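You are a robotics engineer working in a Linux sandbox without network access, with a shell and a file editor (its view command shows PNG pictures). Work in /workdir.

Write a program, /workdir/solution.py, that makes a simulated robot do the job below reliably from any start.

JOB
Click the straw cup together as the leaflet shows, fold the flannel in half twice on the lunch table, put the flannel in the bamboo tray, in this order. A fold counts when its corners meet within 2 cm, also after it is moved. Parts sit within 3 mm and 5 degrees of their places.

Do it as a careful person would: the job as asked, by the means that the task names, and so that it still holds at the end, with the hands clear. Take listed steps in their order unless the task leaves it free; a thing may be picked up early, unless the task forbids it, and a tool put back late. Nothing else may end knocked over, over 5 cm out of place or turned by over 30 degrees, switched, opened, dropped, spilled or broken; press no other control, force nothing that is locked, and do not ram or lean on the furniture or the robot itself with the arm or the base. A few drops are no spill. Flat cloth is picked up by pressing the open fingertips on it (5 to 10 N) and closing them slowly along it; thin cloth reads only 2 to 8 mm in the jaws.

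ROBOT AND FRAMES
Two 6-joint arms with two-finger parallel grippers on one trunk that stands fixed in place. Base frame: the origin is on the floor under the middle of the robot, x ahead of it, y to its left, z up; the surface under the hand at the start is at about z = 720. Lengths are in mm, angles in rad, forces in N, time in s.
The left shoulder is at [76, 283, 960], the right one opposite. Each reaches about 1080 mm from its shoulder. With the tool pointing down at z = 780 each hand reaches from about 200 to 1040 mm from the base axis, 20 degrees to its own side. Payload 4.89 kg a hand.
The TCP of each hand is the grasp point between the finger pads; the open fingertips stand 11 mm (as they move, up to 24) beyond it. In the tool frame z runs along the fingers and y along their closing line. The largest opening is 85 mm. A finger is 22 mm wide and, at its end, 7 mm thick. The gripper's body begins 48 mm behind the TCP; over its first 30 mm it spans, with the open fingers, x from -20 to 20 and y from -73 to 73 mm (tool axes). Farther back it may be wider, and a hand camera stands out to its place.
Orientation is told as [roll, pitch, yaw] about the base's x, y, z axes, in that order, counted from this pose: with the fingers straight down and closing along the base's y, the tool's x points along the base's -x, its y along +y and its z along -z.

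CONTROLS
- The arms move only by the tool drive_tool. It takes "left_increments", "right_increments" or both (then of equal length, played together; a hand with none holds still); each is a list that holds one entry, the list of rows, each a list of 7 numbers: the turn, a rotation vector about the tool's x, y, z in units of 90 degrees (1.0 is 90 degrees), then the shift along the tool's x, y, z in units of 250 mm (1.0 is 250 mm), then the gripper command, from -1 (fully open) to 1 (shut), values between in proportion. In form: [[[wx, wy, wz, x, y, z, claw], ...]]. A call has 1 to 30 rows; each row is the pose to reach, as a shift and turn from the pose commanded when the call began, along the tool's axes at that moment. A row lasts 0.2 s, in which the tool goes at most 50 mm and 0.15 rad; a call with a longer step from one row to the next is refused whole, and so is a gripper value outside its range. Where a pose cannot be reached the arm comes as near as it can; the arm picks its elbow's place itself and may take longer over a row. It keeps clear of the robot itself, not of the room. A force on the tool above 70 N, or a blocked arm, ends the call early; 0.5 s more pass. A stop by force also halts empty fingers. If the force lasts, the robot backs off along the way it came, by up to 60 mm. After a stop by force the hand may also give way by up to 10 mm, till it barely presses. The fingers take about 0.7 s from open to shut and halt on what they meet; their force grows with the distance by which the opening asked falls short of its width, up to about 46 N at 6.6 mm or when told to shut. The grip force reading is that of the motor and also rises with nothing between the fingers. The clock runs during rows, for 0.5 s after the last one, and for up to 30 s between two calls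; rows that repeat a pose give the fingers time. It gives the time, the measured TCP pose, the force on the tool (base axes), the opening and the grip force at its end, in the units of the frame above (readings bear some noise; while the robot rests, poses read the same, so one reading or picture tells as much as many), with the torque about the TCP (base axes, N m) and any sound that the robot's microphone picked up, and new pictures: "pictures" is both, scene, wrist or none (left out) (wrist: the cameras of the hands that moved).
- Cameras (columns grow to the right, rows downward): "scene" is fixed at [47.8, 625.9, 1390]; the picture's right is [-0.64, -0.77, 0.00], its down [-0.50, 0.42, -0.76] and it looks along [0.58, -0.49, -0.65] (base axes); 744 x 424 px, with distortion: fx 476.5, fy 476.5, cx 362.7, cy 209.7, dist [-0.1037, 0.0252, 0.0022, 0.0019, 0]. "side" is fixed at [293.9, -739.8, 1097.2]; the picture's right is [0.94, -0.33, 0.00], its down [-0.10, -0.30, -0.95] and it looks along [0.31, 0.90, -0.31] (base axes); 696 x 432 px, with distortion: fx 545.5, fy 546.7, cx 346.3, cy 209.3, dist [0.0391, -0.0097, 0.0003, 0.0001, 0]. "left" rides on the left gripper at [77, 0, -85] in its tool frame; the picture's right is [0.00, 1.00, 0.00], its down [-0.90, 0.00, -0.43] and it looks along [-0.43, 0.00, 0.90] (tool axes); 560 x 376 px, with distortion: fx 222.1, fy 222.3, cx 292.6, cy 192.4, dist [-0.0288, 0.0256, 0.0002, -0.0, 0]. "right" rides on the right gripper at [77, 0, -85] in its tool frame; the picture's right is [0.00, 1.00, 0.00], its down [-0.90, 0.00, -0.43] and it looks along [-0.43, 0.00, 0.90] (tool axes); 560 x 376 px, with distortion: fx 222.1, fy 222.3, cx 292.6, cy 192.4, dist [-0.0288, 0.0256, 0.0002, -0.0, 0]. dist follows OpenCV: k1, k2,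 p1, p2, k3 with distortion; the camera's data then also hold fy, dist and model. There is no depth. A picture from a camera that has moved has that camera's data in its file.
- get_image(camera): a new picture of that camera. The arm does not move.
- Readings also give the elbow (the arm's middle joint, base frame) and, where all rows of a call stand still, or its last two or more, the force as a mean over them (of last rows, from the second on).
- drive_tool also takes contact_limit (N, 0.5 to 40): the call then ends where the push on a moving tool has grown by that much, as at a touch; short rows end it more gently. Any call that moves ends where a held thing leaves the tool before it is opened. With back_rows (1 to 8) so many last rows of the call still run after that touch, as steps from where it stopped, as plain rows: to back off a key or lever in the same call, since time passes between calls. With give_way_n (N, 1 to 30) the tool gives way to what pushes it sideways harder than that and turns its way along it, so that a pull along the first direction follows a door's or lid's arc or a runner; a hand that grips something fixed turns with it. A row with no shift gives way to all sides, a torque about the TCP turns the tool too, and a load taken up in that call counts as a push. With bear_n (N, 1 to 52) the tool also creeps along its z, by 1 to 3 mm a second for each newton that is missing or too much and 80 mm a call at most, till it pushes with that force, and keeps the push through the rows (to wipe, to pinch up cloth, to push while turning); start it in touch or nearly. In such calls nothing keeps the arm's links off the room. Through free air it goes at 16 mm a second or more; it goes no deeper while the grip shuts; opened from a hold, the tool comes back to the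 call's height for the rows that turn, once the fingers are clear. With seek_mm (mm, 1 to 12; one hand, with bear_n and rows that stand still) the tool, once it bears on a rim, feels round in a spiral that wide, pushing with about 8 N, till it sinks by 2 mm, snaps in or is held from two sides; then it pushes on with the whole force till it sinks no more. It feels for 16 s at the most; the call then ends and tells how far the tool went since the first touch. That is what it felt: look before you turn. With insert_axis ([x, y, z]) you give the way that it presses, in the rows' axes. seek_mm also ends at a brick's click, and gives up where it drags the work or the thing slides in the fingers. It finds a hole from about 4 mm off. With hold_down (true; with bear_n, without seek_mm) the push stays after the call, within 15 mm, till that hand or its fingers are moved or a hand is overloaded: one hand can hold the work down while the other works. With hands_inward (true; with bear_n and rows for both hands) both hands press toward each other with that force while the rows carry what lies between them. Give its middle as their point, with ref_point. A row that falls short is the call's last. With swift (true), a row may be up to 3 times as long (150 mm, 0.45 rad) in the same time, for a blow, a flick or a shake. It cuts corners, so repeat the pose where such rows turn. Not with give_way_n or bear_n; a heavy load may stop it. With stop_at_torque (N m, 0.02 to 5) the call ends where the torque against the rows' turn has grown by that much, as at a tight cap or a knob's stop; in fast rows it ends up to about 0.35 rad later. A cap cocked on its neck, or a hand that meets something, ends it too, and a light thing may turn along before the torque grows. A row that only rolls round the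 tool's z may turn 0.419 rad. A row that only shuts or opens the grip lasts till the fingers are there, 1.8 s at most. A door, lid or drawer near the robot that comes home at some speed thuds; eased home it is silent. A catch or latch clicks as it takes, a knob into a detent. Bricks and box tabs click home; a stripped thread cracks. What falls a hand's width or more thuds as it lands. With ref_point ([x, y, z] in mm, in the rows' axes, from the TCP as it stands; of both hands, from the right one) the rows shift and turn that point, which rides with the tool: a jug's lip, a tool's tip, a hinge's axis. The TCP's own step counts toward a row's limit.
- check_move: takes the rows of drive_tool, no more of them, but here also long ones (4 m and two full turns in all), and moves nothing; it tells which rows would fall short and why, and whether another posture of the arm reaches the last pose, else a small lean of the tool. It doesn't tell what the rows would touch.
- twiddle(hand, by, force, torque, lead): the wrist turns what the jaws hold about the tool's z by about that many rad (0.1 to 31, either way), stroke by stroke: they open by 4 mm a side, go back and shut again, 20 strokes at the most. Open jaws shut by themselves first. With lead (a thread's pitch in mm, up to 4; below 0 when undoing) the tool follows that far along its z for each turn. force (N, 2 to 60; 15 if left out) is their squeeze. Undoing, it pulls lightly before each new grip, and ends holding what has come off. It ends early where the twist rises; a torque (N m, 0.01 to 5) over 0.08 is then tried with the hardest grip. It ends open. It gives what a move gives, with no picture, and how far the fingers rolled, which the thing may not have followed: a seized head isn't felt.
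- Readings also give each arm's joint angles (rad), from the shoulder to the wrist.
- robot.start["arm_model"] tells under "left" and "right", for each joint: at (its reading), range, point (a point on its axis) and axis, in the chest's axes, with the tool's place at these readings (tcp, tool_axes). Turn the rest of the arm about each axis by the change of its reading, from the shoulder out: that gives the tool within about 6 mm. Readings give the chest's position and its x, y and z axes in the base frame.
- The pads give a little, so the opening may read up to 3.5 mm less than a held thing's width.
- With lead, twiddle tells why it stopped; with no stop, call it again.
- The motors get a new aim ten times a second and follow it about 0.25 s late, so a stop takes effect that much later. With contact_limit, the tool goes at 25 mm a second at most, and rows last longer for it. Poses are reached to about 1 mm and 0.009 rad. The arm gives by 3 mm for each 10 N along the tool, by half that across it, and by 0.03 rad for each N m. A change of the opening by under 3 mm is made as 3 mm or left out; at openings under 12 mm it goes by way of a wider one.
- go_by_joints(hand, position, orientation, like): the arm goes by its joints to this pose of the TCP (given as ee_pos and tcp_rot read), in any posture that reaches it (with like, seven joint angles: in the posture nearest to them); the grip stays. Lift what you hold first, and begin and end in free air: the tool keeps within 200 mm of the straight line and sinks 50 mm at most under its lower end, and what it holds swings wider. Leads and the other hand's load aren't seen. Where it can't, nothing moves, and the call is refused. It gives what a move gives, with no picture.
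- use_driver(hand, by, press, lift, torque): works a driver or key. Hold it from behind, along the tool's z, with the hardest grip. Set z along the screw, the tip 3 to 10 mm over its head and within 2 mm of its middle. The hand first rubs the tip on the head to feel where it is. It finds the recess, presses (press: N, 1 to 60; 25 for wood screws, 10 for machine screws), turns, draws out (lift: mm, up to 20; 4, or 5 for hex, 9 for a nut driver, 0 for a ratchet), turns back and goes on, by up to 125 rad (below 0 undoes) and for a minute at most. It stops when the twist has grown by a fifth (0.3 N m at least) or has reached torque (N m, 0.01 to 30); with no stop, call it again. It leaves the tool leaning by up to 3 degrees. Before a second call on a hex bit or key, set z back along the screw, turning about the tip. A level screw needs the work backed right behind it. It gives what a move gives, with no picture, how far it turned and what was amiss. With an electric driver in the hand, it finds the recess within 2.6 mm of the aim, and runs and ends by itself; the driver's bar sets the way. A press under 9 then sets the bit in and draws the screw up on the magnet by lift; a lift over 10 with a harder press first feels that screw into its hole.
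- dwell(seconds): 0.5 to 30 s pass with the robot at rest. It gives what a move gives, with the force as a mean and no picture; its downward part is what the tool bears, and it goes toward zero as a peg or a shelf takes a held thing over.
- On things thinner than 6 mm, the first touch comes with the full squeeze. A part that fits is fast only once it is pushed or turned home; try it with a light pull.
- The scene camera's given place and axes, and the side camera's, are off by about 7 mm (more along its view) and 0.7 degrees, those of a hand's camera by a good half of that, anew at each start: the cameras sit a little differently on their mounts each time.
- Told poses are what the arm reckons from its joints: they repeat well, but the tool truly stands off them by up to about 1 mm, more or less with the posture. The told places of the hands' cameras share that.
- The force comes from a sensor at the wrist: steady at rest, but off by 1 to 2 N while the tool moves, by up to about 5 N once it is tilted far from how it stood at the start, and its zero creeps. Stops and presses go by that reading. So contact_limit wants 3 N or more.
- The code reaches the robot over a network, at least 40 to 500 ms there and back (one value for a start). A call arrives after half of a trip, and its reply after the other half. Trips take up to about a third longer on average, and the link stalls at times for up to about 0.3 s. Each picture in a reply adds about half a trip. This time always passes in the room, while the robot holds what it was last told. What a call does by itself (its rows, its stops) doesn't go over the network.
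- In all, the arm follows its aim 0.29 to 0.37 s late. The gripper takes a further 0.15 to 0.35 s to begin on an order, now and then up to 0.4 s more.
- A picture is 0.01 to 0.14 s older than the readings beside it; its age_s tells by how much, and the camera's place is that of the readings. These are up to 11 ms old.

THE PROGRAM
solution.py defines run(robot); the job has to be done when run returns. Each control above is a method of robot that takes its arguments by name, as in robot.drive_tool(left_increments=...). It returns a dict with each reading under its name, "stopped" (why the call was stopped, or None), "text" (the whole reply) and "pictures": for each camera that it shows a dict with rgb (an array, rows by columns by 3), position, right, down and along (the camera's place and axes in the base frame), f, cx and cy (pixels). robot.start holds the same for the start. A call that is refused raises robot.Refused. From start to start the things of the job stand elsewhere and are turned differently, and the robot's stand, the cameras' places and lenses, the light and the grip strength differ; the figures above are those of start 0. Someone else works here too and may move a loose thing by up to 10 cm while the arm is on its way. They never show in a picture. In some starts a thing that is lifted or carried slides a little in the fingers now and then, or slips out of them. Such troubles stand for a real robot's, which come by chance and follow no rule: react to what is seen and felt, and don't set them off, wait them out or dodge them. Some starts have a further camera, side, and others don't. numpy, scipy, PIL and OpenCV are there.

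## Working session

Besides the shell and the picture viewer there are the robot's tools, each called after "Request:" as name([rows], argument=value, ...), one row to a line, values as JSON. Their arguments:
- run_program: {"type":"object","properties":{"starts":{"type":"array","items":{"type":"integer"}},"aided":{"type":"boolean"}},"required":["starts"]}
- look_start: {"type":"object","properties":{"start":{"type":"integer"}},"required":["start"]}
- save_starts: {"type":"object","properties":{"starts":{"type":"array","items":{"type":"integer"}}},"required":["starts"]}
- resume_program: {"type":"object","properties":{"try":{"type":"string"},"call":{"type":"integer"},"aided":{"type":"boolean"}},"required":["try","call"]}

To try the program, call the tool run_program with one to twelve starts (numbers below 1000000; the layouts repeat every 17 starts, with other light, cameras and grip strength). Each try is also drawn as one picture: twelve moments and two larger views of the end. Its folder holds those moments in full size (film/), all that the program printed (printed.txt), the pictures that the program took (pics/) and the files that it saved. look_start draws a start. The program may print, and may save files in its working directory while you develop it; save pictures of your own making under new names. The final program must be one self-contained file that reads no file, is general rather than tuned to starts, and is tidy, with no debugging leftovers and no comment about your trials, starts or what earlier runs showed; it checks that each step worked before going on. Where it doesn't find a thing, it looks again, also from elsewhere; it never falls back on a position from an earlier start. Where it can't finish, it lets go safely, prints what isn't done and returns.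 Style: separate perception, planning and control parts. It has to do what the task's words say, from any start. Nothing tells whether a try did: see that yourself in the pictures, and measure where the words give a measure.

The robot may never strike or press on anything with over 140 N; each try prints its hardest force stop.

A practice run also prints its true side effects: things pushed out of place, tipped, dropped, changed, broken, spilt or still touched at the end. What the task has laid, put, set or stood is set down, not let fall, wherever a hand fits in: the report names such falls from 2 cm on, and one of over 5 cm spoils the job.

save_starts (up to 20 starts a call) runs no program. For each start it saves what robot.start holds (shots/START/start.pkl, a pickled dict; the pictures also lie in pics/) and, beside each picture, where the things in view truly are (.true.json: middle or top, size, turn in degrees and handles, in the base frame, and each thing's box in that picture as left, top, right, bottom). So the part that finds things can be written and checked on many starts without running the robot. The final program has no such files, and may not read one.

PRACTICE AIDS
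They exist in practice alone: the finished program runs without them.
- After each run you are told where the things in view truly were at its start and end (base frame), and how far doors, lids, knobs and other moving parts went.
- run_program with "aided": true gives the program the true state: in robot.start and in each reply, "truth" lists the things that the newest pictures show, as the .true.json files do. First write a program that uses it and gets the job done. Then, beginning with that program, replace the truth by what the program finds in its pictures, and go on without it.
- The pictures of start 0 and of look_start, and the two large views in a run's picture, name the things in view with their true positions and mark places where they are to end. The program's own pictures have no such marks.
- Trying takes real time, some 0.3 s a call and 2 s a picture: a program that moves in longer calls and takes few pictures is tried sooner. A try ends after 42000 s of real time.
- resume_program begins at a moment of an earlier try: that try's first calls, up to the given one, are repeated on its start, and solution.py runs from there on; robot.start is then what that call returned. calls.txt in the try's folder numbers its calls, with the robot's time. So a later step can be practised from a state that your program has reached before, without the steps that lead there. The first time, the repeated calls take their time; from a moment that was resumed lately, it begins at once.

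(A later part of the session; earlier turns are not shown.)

```bash
cd /workdir && cat src/g_control.py src/j_run.py
```

```text
# ---------------------------------------------------------------------------
# Control
# ---------------------------------------------------------------------------

class Arm:
    """One arm: its readings, the pose last commanded, and its simple moves."""

    def __init__(self, rig, side):
        self.rig, self.side, self.camera = rig, side, Camera()
        self.base = at(rig.robot.start['arm_model'][side]['point'][0], 0)
        self.aim = Way(self.tcp, self.tool_axes, WIDE_OPEN)

    def reading(self, name):
        return np.array(self.rig.readings[f'{self.side}_{name}'], float)

    @property
    def tcp(self):
        return self.reading('ee_pos') - self.rig.table_height * Z

    @property
    def tool_axes(self):
        return Rotation.from_euler('xyz', self.reading('tcp_rot')).as_matrix() @ pointing_down(0)

    @property
    def gap(self):
        return float(self.reading('finger_gap'))

    @property
    def force(self):
        return self.reading('contact_force')

    @property
    def laden(self):
        return self.gap > 1.5 and self.reading('grip_force') > 4

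    @property
    def yaw(self):
        return attitude(self.aim.axes, heading(self.aim.place - self.base))[1]

    def take_pose_as_aim(self):
        self.aim = Way(self.tcp, self.tool_axes, self.aim.opening)

    def row(self, way):
        turning = Rotation.from_matrix(self.aim.axes.T @ way.axes).as_rotvec() / (np.pi / 2)
        shift = (way.place - self.aim.place) @ self.aim.axes / 250
        return [float(v) for v in (*turning, *shift, np.clip(1 - 2 * way.opening / WIDE_OPEN, -1, 1))]

    def between(self, start, end, count):
        """Poses from one to another, turning the way that the wrist's last joint allows."""
        (lean, yaw), (last_lean, last_yaw) = (attitude(w.axes, heading(w.place - self.base)) for w in (start, end))
        return [Way(start.place + t * (end.place - start.place),
                    Rotation.from_rotvec(lean + t * (last_lean - lean)).as_matrix()
                    @ pointing_down(yaw + t * (last_yaw - yaw)), end.opening)
                for t in np.arange(1, count + 1) / count]

    def rows_needed(self, start, end, step):
        axes = [start.axes] + [way.axes for way in self.between(start, end, 6)]
        turning = 6 * max(Rotation.from_matrix(a.T @ b).magnitude() for a, b in zip(axes, axes[1:]))
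        return max(1, int(np.ceil(max(np.linalg.norm(end.place - start.place) / step, turning / .135))))

    def can_reach(self, *ways):
        rows, start = [], self.aim
        for way in ways:
            way = way._replace(opening=self.aim.opening)
            rows += [self.row(w) for w in self.between(start, way, 4)]
            start = way
        return 'short' not in self.rig.robot.check_move(**{f'{self.side}_increments': [rows]})['text']

    def go(self, *ways, **options):
        return self.rig.drive({self: ways}, **options)

    def look(self, *ways, **options):
        """Move, come to rest and take a picture."""
        self.go(*(ways or [Way()]), hold=2, pictures='wrist', **options)
        return View(self.rig.pictures[self.side], self.camera, self.rig.table_height,
                    self.tcp, self.tool_axes, self.gap)

    def risen(self, level):
        return within_reach(self.aim._replace(place=at(self.aim.place, max(level, self.aim.place[2]))), self.base)

    def over_to(self, way, level=TRAVEL_LEVEL):
        """The ways that rise to a level, cross, and come down to a pose, or as near to it as the arm reaches."""
        level = max(level, min(self.aim.place[2], way.place[2]))
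        above = way._replace(place=at(way.place, max(level, way.place[2])))
        return [self.risen(level), within_reach(above, self.base), within_reach(way, self.base)]

    def shift(self, by, **options):
        return self.go(Way(self.aim.place + by), **options)

    def touch(self, place, force, step=4):
        """Move toward a place; tells whether something was met on the way."""
        return self.go(Way(place), step=step, contact_limit=force)

    def centre(self, point, target):
        """Bring a point of the tool frame exactly above a target."""
        for _ in range(3):
            error = (target - self.tcp - self.tool_axes @ point) * [1, 1, 0]
            if np.linalg.norm(error) < .25:
                break
            self.shift(error, hold=1)

    def press(self, force, resting, until):
        """Push down, by steps, till the force has grown this much or a condition holds; then ease off."""
        start = self.tcp[2]
        for share in (.5, .8, 1, 1, 1):
            missing = share * force - (self.force[2] - resting)
            if until() or start - self.tcp[2] > 9 or (share == 1 and missing < 2):
                break
            self.shift(-GIVE * abs(self.aim.axes[2, 2]).clip(.5) * max(missing, 2) * Z, step=3, hold=1)
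        for _ in range(3):
            if self.force[2] - resting > 4:
                self.shift(GIVE * (self.force[2] - resting) * Z)

    def tap_for_hole(self, rim):
        """Set a long part down at ever more places around, where dragging its tip would only swing it.

        rim is the hand's level when the tip meets the rim.
        """
        middle = self.aim.place
        around = [radius * towards(angle) for radius, step in ((1.8, 60), (3.6, 30)) for angle in range(0, 360, step)]
        for offset in [0 * X] + around:
            self.go(Way(at(self.aim.place, rim + 4)), Way(at(middle + offset, rim + 4)), hold=1)
            if not self.touch(at(middle + offset, rim - 10), 3.5, step=1.5):
                return

    def feel_for_hole(self):
        self.go(Way(), hold=2, bear_n=12, seek_mm=4, insert_axis=[float(v) for v in -Z @ self.aim.axes])
        self.shift(Z * GIVE * max(self.force[2], 0))
        self.take_pose_as_aim()

    def let_go(self):
        """Set down whatever the fingers hold, open them and rise."""
        if self.aim.opening == WIDE_OPEN and self.tcp[2] > TRAVEL_LEVEL:
            return
        self.take_pose_as_aim()
        if self.laden:
            self.go(Way(at(self.aim.place, 28)), step=4, contact_limit=5, lenient=True)
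        self.go(Way(opening=min(self.gap + 24, WIDE_OPEN)), hold=2, lenient=True)
        self.go(self.risen(TRAVEL_LEVEL), step=25, lenient=True)


class Rig:
    """The robot: plays ways as rows, for one arm or both together."""

    def __init__(self, robot):
        self.robot, self.readings, self.pictures = robot, robot.start, {}
        self.table_height, self.clicks = TABLE_HEIGHT, 0
        self.left, self.right = Arm(self, 'left'), Arm(self, 'right')

    def set_table_level(self, z):
        self.table_height += z
        for arm in (self.left, self.right):
            arm.aim = arm.aim._replace(place=arm.aim.place - z * Z)

    def drive(self, paths, step=45, hold=0, pictures=None, lenient=False, **options):
        """Tells whether the move was stopped; a stop that the options do not ask for is a Trouble."""
        poses = {arm: [arm.aim] for arm in paths}
        for ways in zip(*paths.values()):
            ends = {arm: Way(*(old if new is None else new for old, new in zip(poses[arm][-1], way)))
                    for arm, way in zip(paths, ways)}
            count = max(arm.rows_needed(poses[arm][-1], ends[arm], step) for arm in paths)
            for arm in paths:
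                poses[arm] += arm.between(poses[arm][-1], ends[arm], count)
        poses = {arm: rows[1:] + rows[-1:] * hold for arm, rows in poses.items()}
        while any(poses.values()):
            count = min(self._rows_for_a_call(arm, rows) for arm, rows in poses.items())
            wanted = {'pictures': pictures} if pictures and all(len(rows) == count for rows in poses.values()) else {}
            stopped = self._play({arm: rows[:count] for arm, rows in poses.items()}, lenient, **options, **wanted)
            loosened = re.search(r'row (\d+).*left the tool', str(stopped))
            if loosened:        # whether the hold is lost is told by the opening, after the move
                return self.drive({arm: rows[max(int(loosened[1]) - 1, 0):] for arm, rows in poses.items()},
                                  step, 0, pictures, lenient, **options)
            if stopped and not (options or lenient):
                raise Trouble(f'a move was stopped: {stopped}')
            if stopped:
                return True
            poses = {arm: rows[count:] for arm, rows in poses.items()}
        return False

    @staticmethod
    def _rows_for_a_call(arm, rows):
        turned = [Rotation.from_matrix(arm.aim.axes.T @ way.axes).magnitude() for way in rows[:30]]
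        return next((i for i, angle in enumerate(turned) if angle > 2.9), len(turned))

    def _play(self, poses, lenient, **options):
        rows = {f'{arm.side}_increments': [[arm.row(way) for way in ways]] for arm, ways in poses.items()}
        try:
            reply = self.robot.drive_tool(**rows, **options)
        except self.robot.Refused as refusal:
            raise Trouble(f'a move was refused: {refusal}') from refusal
        self.readings, self.pictures = reply, reply.get('pictures', {})
        self.clicks += any(sound in str(reply.get('heard', '')) for sound in ('snap', 'click'))
        for arm, ways in poses.items():
            arm.aim = ways[-1]
        short = [arm for arm in poses if f'{arm.side} hand out of reach' in reply['text']]
        for arm in poses:
            adrift = np.linalg.norm(arm.force) < 2.5 and np.linalg.norm(arm.tcp - arm.aim.place) > 2
            if reply['stopped'] or short or adrift:
                arm.take_pose_as_aim()
        if short and not lenient:
            raise Trouble(f'the {short[0].side} hand does not reach')
        return reply['stopped'] or bool(short)


def persist(rig, step, tries, recover=None):
    """Run a step till it ends without a Trouble; after one, the hands let go and recover prepares the next go."""
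    for attempt in range(tries):
        try:
            if attempt and recover:
                recover()
            return step()
        except Trouble:
            for arm in (rig.left, rig.right):
                arm.let_go()
            if attempt == tries - 1:
                raise


# ---------------------------------------------------------------------------
# The whole job
# ---------------------------------------------------------------------------

def run(robot):
    rig, scene = Rig(robot), Scene()
    lookout = Lookout(rig, scene)
    cup, flannel = CupJob(rig, scene, lookout), FlannelJob(rig, scene)
    steps = (('find the things', lookout.survey, 2, True),
             ('clear the holder out of the way', cup.clear_the_strip, 1, True),
             ('click the cup together', cup.assemble, 1, False),
             ('fold the flannel twice', flannel.fold, 1, True),
             ('put the flannel in the tray', flannel.put_in_tray, 1, True))
    rig.left.go(*rig.left.over_to(Way(np.array([560.0, 330, 335]), pointing_down(0), WIDE_OPEN)), lenient=True)
    for index, (name, step, tries, needed_later) in enumerate(steps):
        try:
            persist(rig, step, tries)
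        except Trouble as trouble:
            print(f'Not done: {name} ({trouble}).')
            if needed_later:
                for later in steps[index + 1:]:
                    print(f'Not done: {later[0]}.')
                return
```

```bash
cd /workdir && sed -n 60,150p runs/055_start615/calls.txt | cut -c1-260
```

```text
60 192.0 s drive_tool
61 193.6 s drive_tool
62 197.0 s drive_tool
63 199.3 s drive_tool
64 201.6 s drive_tool
65 205.7 s drive_tool
66 209.4 s drive_tool
67 210.8 s drive_tool
68 213.6 s drive_tool
69 220.6 s drive_tool
70 222.7 s drive_tool
71 224.2 s drive_tool
72 225.6 s drive_tool
73 226.8 s drive_tool
74 228.1 s drive_tool
75 232.2 s drive_tool
76 233.6 s drive_tool
77 235.1 s drive_tool
78 236.6 s drive_tool
79 237.9 s drive_tool
80 239.2 s drive_tool
81 240.5 s drive_tool
82 241.7 s drive_tool
83 242.8 s drive_tool
84 244.9 s drive_tool
85 246.4 s drive_tool
86 250.2 s drive_tool
87 252.4 s drive_tool
88 254.7 s drive_tool
89 257.1 s drive_tool
90 259.8 s drive_tool
91 261.3 s drive_tool
92 263.4 s drive_tool
93 267.7 s drive_tool
94 269.9 s drive_tool
95 271.4 s drive_tool
96 272.7 s drive_tool
97 274.0 s drive_tool
98 275.3 s drive_tool
99 276.9 s drive_tool
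100 295.0 s drive_tool
101 296.1 s drive_tool
102 297.6 s drive_tool
103 299.2 s drive_tool
104 301.0 s drive_tool
105 302.1 s drive_tool
106 303.2 s drive_tool
107 305.5 s drive_tool
108 307.0 s drive_tool
109 310.2 s drive_tool
110 312.5 s drive_tool
111 314.8 s drive_tool
112 317.9 s drive_tool
113 320.4 s drive_tool
114 322.0 s drive_tool
115 324.1 s drive_tool
116 326.8 s drive_tool
117 328.9 s drive_tool
118 331.0 s drive_tool
119 332.1 s drive_tool
120 336.0 s drive_tool
121 340.3 s drive_tool
122 344.6 s drive_tool
123 350.8 s drive_tool
124 353.7 s drive_tool
125 357.2 s drive_tool
126 359.5 s drive_tool
127 361.7 s drive_tool
128 366.2 s drive_tool
129 373.1 s drive_tool
130 374.6 s drive_tool
131 376.1 s drive_tool
132 378.2 s drive_tool
133 381.1 s drive_tool
134 381.4 s check_move
135 385.1 s drive_tool
136 387.0 s drive_tool
137 388.5 s drive_tool
138 390.1 s drive_tool
139 391.4 s drive_tool
140 392.7 s drive_tool
141 394.0 s drive_tool
142 395.5 s drive_tool
143 398.4 s drive_tool
144 400.0 s drive_tool
145 401.3 s drive_tool
146 402.6 s drive_tool
147 403.9 s drive_tool
148 405.2 s drive_tool
149 406.5 s drive_tool
150 407.6 s drive_tool
```

View /workdir/runs/055_start615/film.png

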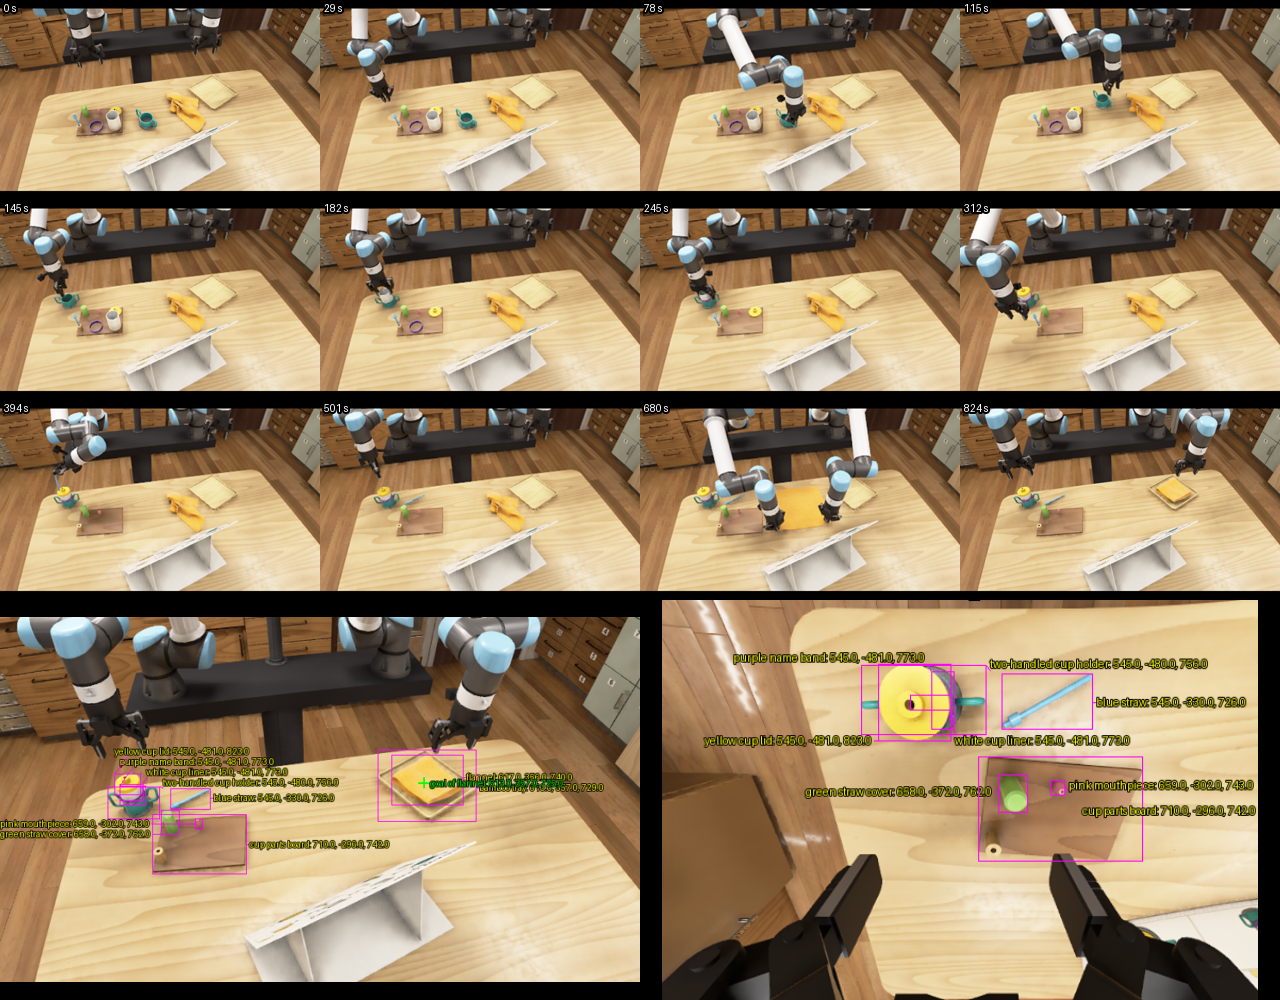

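```bash
cd /workdir && ls runs/055_start615/pics | grep png | tr '\n' ' '; echo; ls runs/055_start616/pics | grep png | tr '\n' ' '; cat tmp/build.py; ls tmp
```

```text
000_left.png 000_right.png 000_scene.png 000_side.png 002_right.png 003_right.png 005_right.png 007_right.png 012_right.png 014_right.png 015_right.png 017_right.png 019_right.png 020_right.png 024_right.png 032_right.png 034_right.png 035_right.png 037_right.png 039_right.png 040_right.png 044_right.png 051_right.png 052_right.png 053_right.png 055_right.png 056_right.png 057_right.png 061_right.png 064_right.png 084_right.png 085_right.png 086_right.png 090_right.png 092_right.png 112_right.png 113_right.png 114_right.png 118_right.png 120_right.png 138_right.png 139_right.png 141_right.png 144_right.png 146_right.png 147_right.png 151_right.png 152_right.png 153_right.png 156_right.png 157_right.png 158_right.png 159_right.png 164_right.png 168_right.png 170_right.png 192_right.png 193_right.png 194_right.png 201_right.png 202_right.png 203_right.png 210_right.png 211_right.png 212_right.png 219_right.png 220_right.png 221_right.png 230_left.png 235_left.png 237_left.png 262_right.png 279_right.png 293_right.png 298_right.png 300_left.png 310_left.png 311_left.png 
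000_left.png 000_right.png 000_scene.png 000_side.png 002_right.png 003_right.png 008_right.png 010_right.png 011_right.png 013_right.png 015_right.png 016_right.png 020_right.png 029_right.png 030_right.png 031_right.png 033_right.png 034_right.png 036_right.png 040_right.png 042_right.png 063_right.png 065_right.png 066_right.png 070_right.png 072_right.png 091_right.png 092_right.png 093_right.png 097_right.png 099_right.png 112_right.png 113_right.png 114_right.png 118_right.png 120_right.png 121_right.png 125_right.png 126_right.png 127_right.png 130_right.png 131_right.png 132_right.png 134_right.png 139_right.png 143_right.png 145_right.png 169_right.png 170_right.png 171_right.png 178_right.png 179_right.png 180_right.png 187_right.png 188_right.png 190_right.png 197_right.png 198_right.png 199_right.png 207_left.png 212_left.png 213_left.png 239_right.png 245_right.png 262_right.png 276_right.png 281_right.png 283_left.png 293_left.png 294_left.png import glob,sys
src=''.join(open(f).read() for f in sorted(glob.glob('/workdir/src/[a-y]_*.py')))
for extra in sys.argv[1:]: src+=open(f'/workdir/tmp/{extra}.py').read()
open('/workdir/solution.py','w').write(src); compile(src,'solution.py','exec'); print(len(src.split('\n')),'lines')
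a.png
a.txt
an11.py
b.png
b.txt
build.py
camlib.py
cases.py
ce.py
ce2.py
ce3.py
cm.py
col.py
cuponly.py
dbg.py
dec.py
drop.py
e1.py
e10.py
e11.py
e12.py
e13.py
e14.py
e15.py
e16.py
e17.py
e18.py
e19.py
e2.py
e20.py
e21.py
e22.py
e23.py
e24.py
e25.py
e26.py
e27.py
e28.py
e29.py
e3.py
e4.py
e40.py
e5.py
e6.py
e7.py
e8.py
e9.py
ed.py
ev.py
exp10.py
exp11.py
exp12.py
exp13.py
exp14.py
exp14_full.py
exp7.py
exp8.py
exp9.py
explib.py
f1pics.py
f2pics.py
fit_ev.py
fs2.py
fs3.py
fs4.py
fs5.py
fs6.py
fsum.sh
full.py
g1.py
geo.py
grips.py
hem.py
lib.py
logtool.py
m.png
mc.py
mkres.py
mm.py
mock.py
mont.py
nocup.py
o.png
o1.txt
o2.txt
packs.py
peek.py
pinchview.py
pk.py
pk1.py
pk2.py
pk3.py
pk4.py
pk5.py
plib.py
probe.py
quick.py
reach.py
reg.py
reg2.py
res.py
room.py
sc.py
src_before_e6
st.py
state.py
strips.py
sum.sh
sv.py
t1.py
t10.py
t11.py
t12.py
t13.py
t14.py
t15.py
t16.py
t2.py
t20.py
t21.py
t22.py
t23.py
t24.py
t3.py
t4.py
t5.py
t6.py
t7.py
t8.py
t9.py
tamp.py
tp.py
un.py
undo.py
var.py
```

```bash
cd /workdir && cat tmp/mont.py; cat tmp/dbg.py; cat tmp/drop.py; cat tmp/cuponly.py; cat tmp/full.py
```

```text
import sys, cv2, numpy as np
def mont(files, out, cols, w=None):
    ims=[cv2.imread(f) if isinstance(f,str) else f for f in files]
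    ims=[i for i in ims if i is not None]
    W=w or max(i.shape[1] for i in ims)
    ims=[cv2.resize(i,(W,int(i.shape[0]*W/i.shape[1])),interpolation=cv2.INTER_AREA if W<i.shape[1] else cv2.INTER_CUBIC) for i in ims]
    H=max(i.shape[0] for i in ims)
    rows=(len(ims)+cols-1)//cols
    M=np.zeros((rows*H,cols*W,3),np.uint8)
    for k,i in enumerate(ims):
        M[(k//cols)*H:(k//cols)*H+i.shape[0],(k%cols)*W:(k%cols+1)*W]=i
    cv2.imwrite(out,M)
if __name__=='__main__':
    mont(sys.argv[4:],sys.argv[1],int(sys.argv[2]),int(sys.argv[3]) or None)


# ======== debugging tail ========
import time as _time, builtins as _b, traceback as _tb
np.set_printoptions(precision=1, suppress=True, linewidth=250)
_T = {}; _T0 = _time.time(); _RIG = []
_TN = dict(holder='holder', liner='liner', band='band', lid='lid', straw='blue', mouthpiece='mouth', cover='green')
def log(*a):
    with open('log.txt', 'a') as f: _b.print(*a, file=f)
def _truth(n):
    return next((t for k, t in _T.items() if n in k), None)
def _l(v, d=1): return np.round(np.asarray(v, float), d).tolist()
def _fmt(x):
    if isinstance(x, Kind): return x.name
    if isinstance(x, Body):
        t = _truth(_TN[x.kind.name]); s = f'{x.kind.name} mid {_l(x.middle)} ax {_l(x.axis, 3)}'
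        if t and np.linalg.norm(x.foot) > 250:
            s += f" ERR {_l(x.point(36 if x.kind is HOLDER else x.kind.height / 2) - np.array(t['centre']) + 720 * Z)} tilt {x.tilt:.0f}/{t['tilt']}"
        return s
    if isinstance(x, Way): return f'Way({_l(x.place)} yaw {attitude(x.axes, 0)[1]:.0f} lean {angle_between(-Z, x.axes[:, 2]):.0f})'
    if isinstance(x, Patch): return f'Patch(whole {x.whole} area {x.area / 292 ** 2:.3f} c {_l(x.centre[:2], 0)} hd {x.heading:.1f} sides {_l(x.sides(), 0)} rag {x.raggedness():.0f} corners {_l(x.corners()[:, :2], 0)} tips {_l([x.outermost(towards(x.heading + a), 6)[:2] for a in (135, -135, -45, 45)])})'
    if isinstance(x, Rectangle): return f'Rect({_l(x.centre)} {x.heading})'
    if isinstance(x, Tip): return f'Tip({_l(x.place[:2], 0)} {heading(x.inward):.0f} f{x.fault:.0f})'
    if isinstance(x, (tuple, list)): return '(' + ', '.join(_fmt(y) for y in x) + ')'
    if isinstance(x, np.ndarray): return str(_l(x))
    if isinstance(x, float): return f'{x:.2f}'
    if isinstance(x, Arm): return x.side
    if isinstance(x, (int, bool, str, type(None), np.bool_)): return str(x)
    return '.'
def _cloth(tag):
    t = _truth('flannel')
    if t:
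        C = np.array(t['own_corners']); log(f'   CLOTH {tag}', _l(C - 720 * Z, 0), 'open', t['lies_open'], 'top', t['top_z'] - 720, 'c', t['centre'][:2], 'max', round(max(distance(a, b) for a in C for b in C)))
def _trace(owner, name, after=None):
    f = owner[name] if isinstance(owner, dict) else getattr(owner, name)
    def g(*a, **k):
        if not isinstance(owner, dict): log(f'>> {name}', *(_fmt(x) for x in a[1:]))
        try: r = f(*a, **k)
        except Trouble as e:
            log(f'!! {name}: {e}'); raise
        if r is not None or isinstance(owner, dict): log(f'<< {name}', _fmt(a[0]) if isinstance(owner, dict) else '', _fmt(r))
        if after: after(a, r)
        return r
    if isinstance(owner, dict): owner[name] = g
    else: setattr(owner, name, g)
_play = Rig._play
def _play2(s, poses, lenient, **o):
    r = _play(s, poses, lenient, **o); R = s.readings
    for t in R.get('truth', []): _T[t['name']] = t
    extra = ' | '.join(l for l in R['text'].split('\n') if not any(k in l.split(':')[0] for k in ('time_s', 'ee_pos', 'tcp_rot', 'contact_force', 'mean force', 'ft_torque', 'finger_gap', 'grip_force', 'joint angles', 'elbow', 'joints allow', 'chest', 'stops so far', 'stopped')))
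    for a, w in poses.items():
        log(f"   {R['time_s']} {a.side[0]} n{len(w)} {_l(w[-1].place)} > {_l(a.tcp)} y{a.yaw:.0f} l{angle_between(-Z, a.tool_axes[:, 2]):.0f} F{_l(a.force)} g{a.gap}/{R[a.side + '_grip_force']}", *o.values(), str(r or '')[:75], extra)
    return r
Rig._play = _play2
def _parts(a, r):
    for n, k in _TN.items():
        t = _truth(k)
        if t: log('   TRUE', n, _l(np.array(t['centre']) - 720 * Z, 0), t['yaw'], t['tilt'], _l(np.array(t['foot_top_z']) - 720, 0))
def _one(a, r):
    k = a[1].kind if isinstance(a[1], Body) else a[1]; arm = a[0].arm
    if isinstance(r, Body): log('   HELD', _fmt(r.carried(arm.tcp, arm.tool_axes)))
    else: log('   SEEN', _fmt(a[0].scene.bodies[k]))
def _surveyed(a, r):
    s = a[0].scene; t = _truth('lunch'); log('   EDGE', s.edge, t and s.edge - t['top'][0], 'board', _fmt(s.board), _truth('board') and _truth('board')['centre'], 'mount', _l(a[0].arm.camera.mount * [1, 1, 1, 57, 57, 57], 2), 'table', a[0].rig.table_height)
    for b in s.bodies.values(): log('   SEEN', _fmt(b))
_ag = agreement
def _ag2(b, views, lowest=None):
    import sys
    r = _ag(b, views, lowest)
    if sys._getframe(1).f_code.co_name in ('sight_cup', 'is_still_there'): log(f'   AGREE {r:.2f}', _fmt(b))
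    return r
agreement = _ag2
for _n in ('search', 'search_seated', 'find_flannel', 'find_rectangle'): _trace(globals(), _n)
_trace(Lookout, 'survey', _surveyed); _trace(Lookout, 'take_stock', _surveyed); _trace(CupJob, 'bring_over_cup', _one); _trace(CupJob, 'assemble', _parts); _trace(Lookout, 'sight_cup', _one); _trace(CupJob, 'aim_straw', _one)
for _n in ('look_closely', 'search_widely'): _trace(Lookout, _n)
for _n in ('reach_for', 'move_holder', 'pick_up', 'lower_into_cup', 'press_from_above', 'add', 'take_back', 'lay_aside'): _trace(CupJob, _n)
for _n in ('let_go', 'feel_for_hole', 'tap_for_hole', 'press'): _trace(Arm, _n)
_trace(FlannelJob, 'observe', lambda a, r: _cloth('seen'))
for _n in ('corners_to_lift', 'lay_out', 'keep_to_the_strip', 'lies_neatly', 'slide', 'carry_to_tray', 'fold_once', 'fold_again', 'put_in_tray', 'feel_heights', 'pinch'): _trace(FlannelJob, _n)
_trace(FlannelJob, 'find_tray', lambda a, r: log('   TRUE tray', _truth('bamboo') and (_truth('bamboo')['centre'], _truth('bamboo')['yaw'] % 90)))
_run = run
def run(robot):
    for t in robot.start.get('truth', []): _T[t['name']] = t
    try: _MAIN(robot)
    except Exception: log(_tb.format_exc()); raise
    finally: log('REAL', round(_time.time() - _T0))
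_MAIN = _run
_bring = CupJob.bring_over_cup; _run2 = _MAIN; _DROPS = []
def _MAIN(robot):
    global _rng
    h = int(abs(robot.start['left_ee_pos'][0] * 10 + robot.start['pictures']['right']['f'] * 100)); _rng = np.random.default_rng(h)
    _DROPS.extend(_rng.choice([LINER, LID, STRAW, STRAW, STRAW, MOUTHPIECE, COVER, COVER, BAND], _NDROP, replace=False)); log('DROPS', _fmt(_DROPS))
    _run2(robot)
def _bring2(s, held):
    if held.kind in _DROPS:
        _DROPS.remove(held.kind); arm = s.arm; f = _rng.uniform(0, 1)
        level = s.scene.cup_top + 18 + held.foot[2] + 10; goal = s.scene.cup + 77 * X
        arm.go(Way(at(arm.aim.place, max(level, arm.aim.place[2] + 60))), step=30)
        arm.go(Way(at(arm.aim.place + f * (goal - arm.aim.place), arm.aim.place[2])), Way(opening=held.kind.opening), step=30, lenient=True)
        arm.go(Way(), hold=3, lenient=True); log('DROPPED', held.kind.name, f)
        raise Trouble('test drop')
    return _bring(s, held)
CupJob.bring_over_cup = _bring2
_NDROP = 1
FlannelJob.fold = lambda s: None
FlannelJob.put_in_tray = lambda s: None

def _MAIN(robot):
    global ASTRAY
    if int(robot.start['left_ee_pos'][0] * 10) % 2: ASTRAY = 8
    log('VAR', ASTRAY)
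    _run(robot)
```

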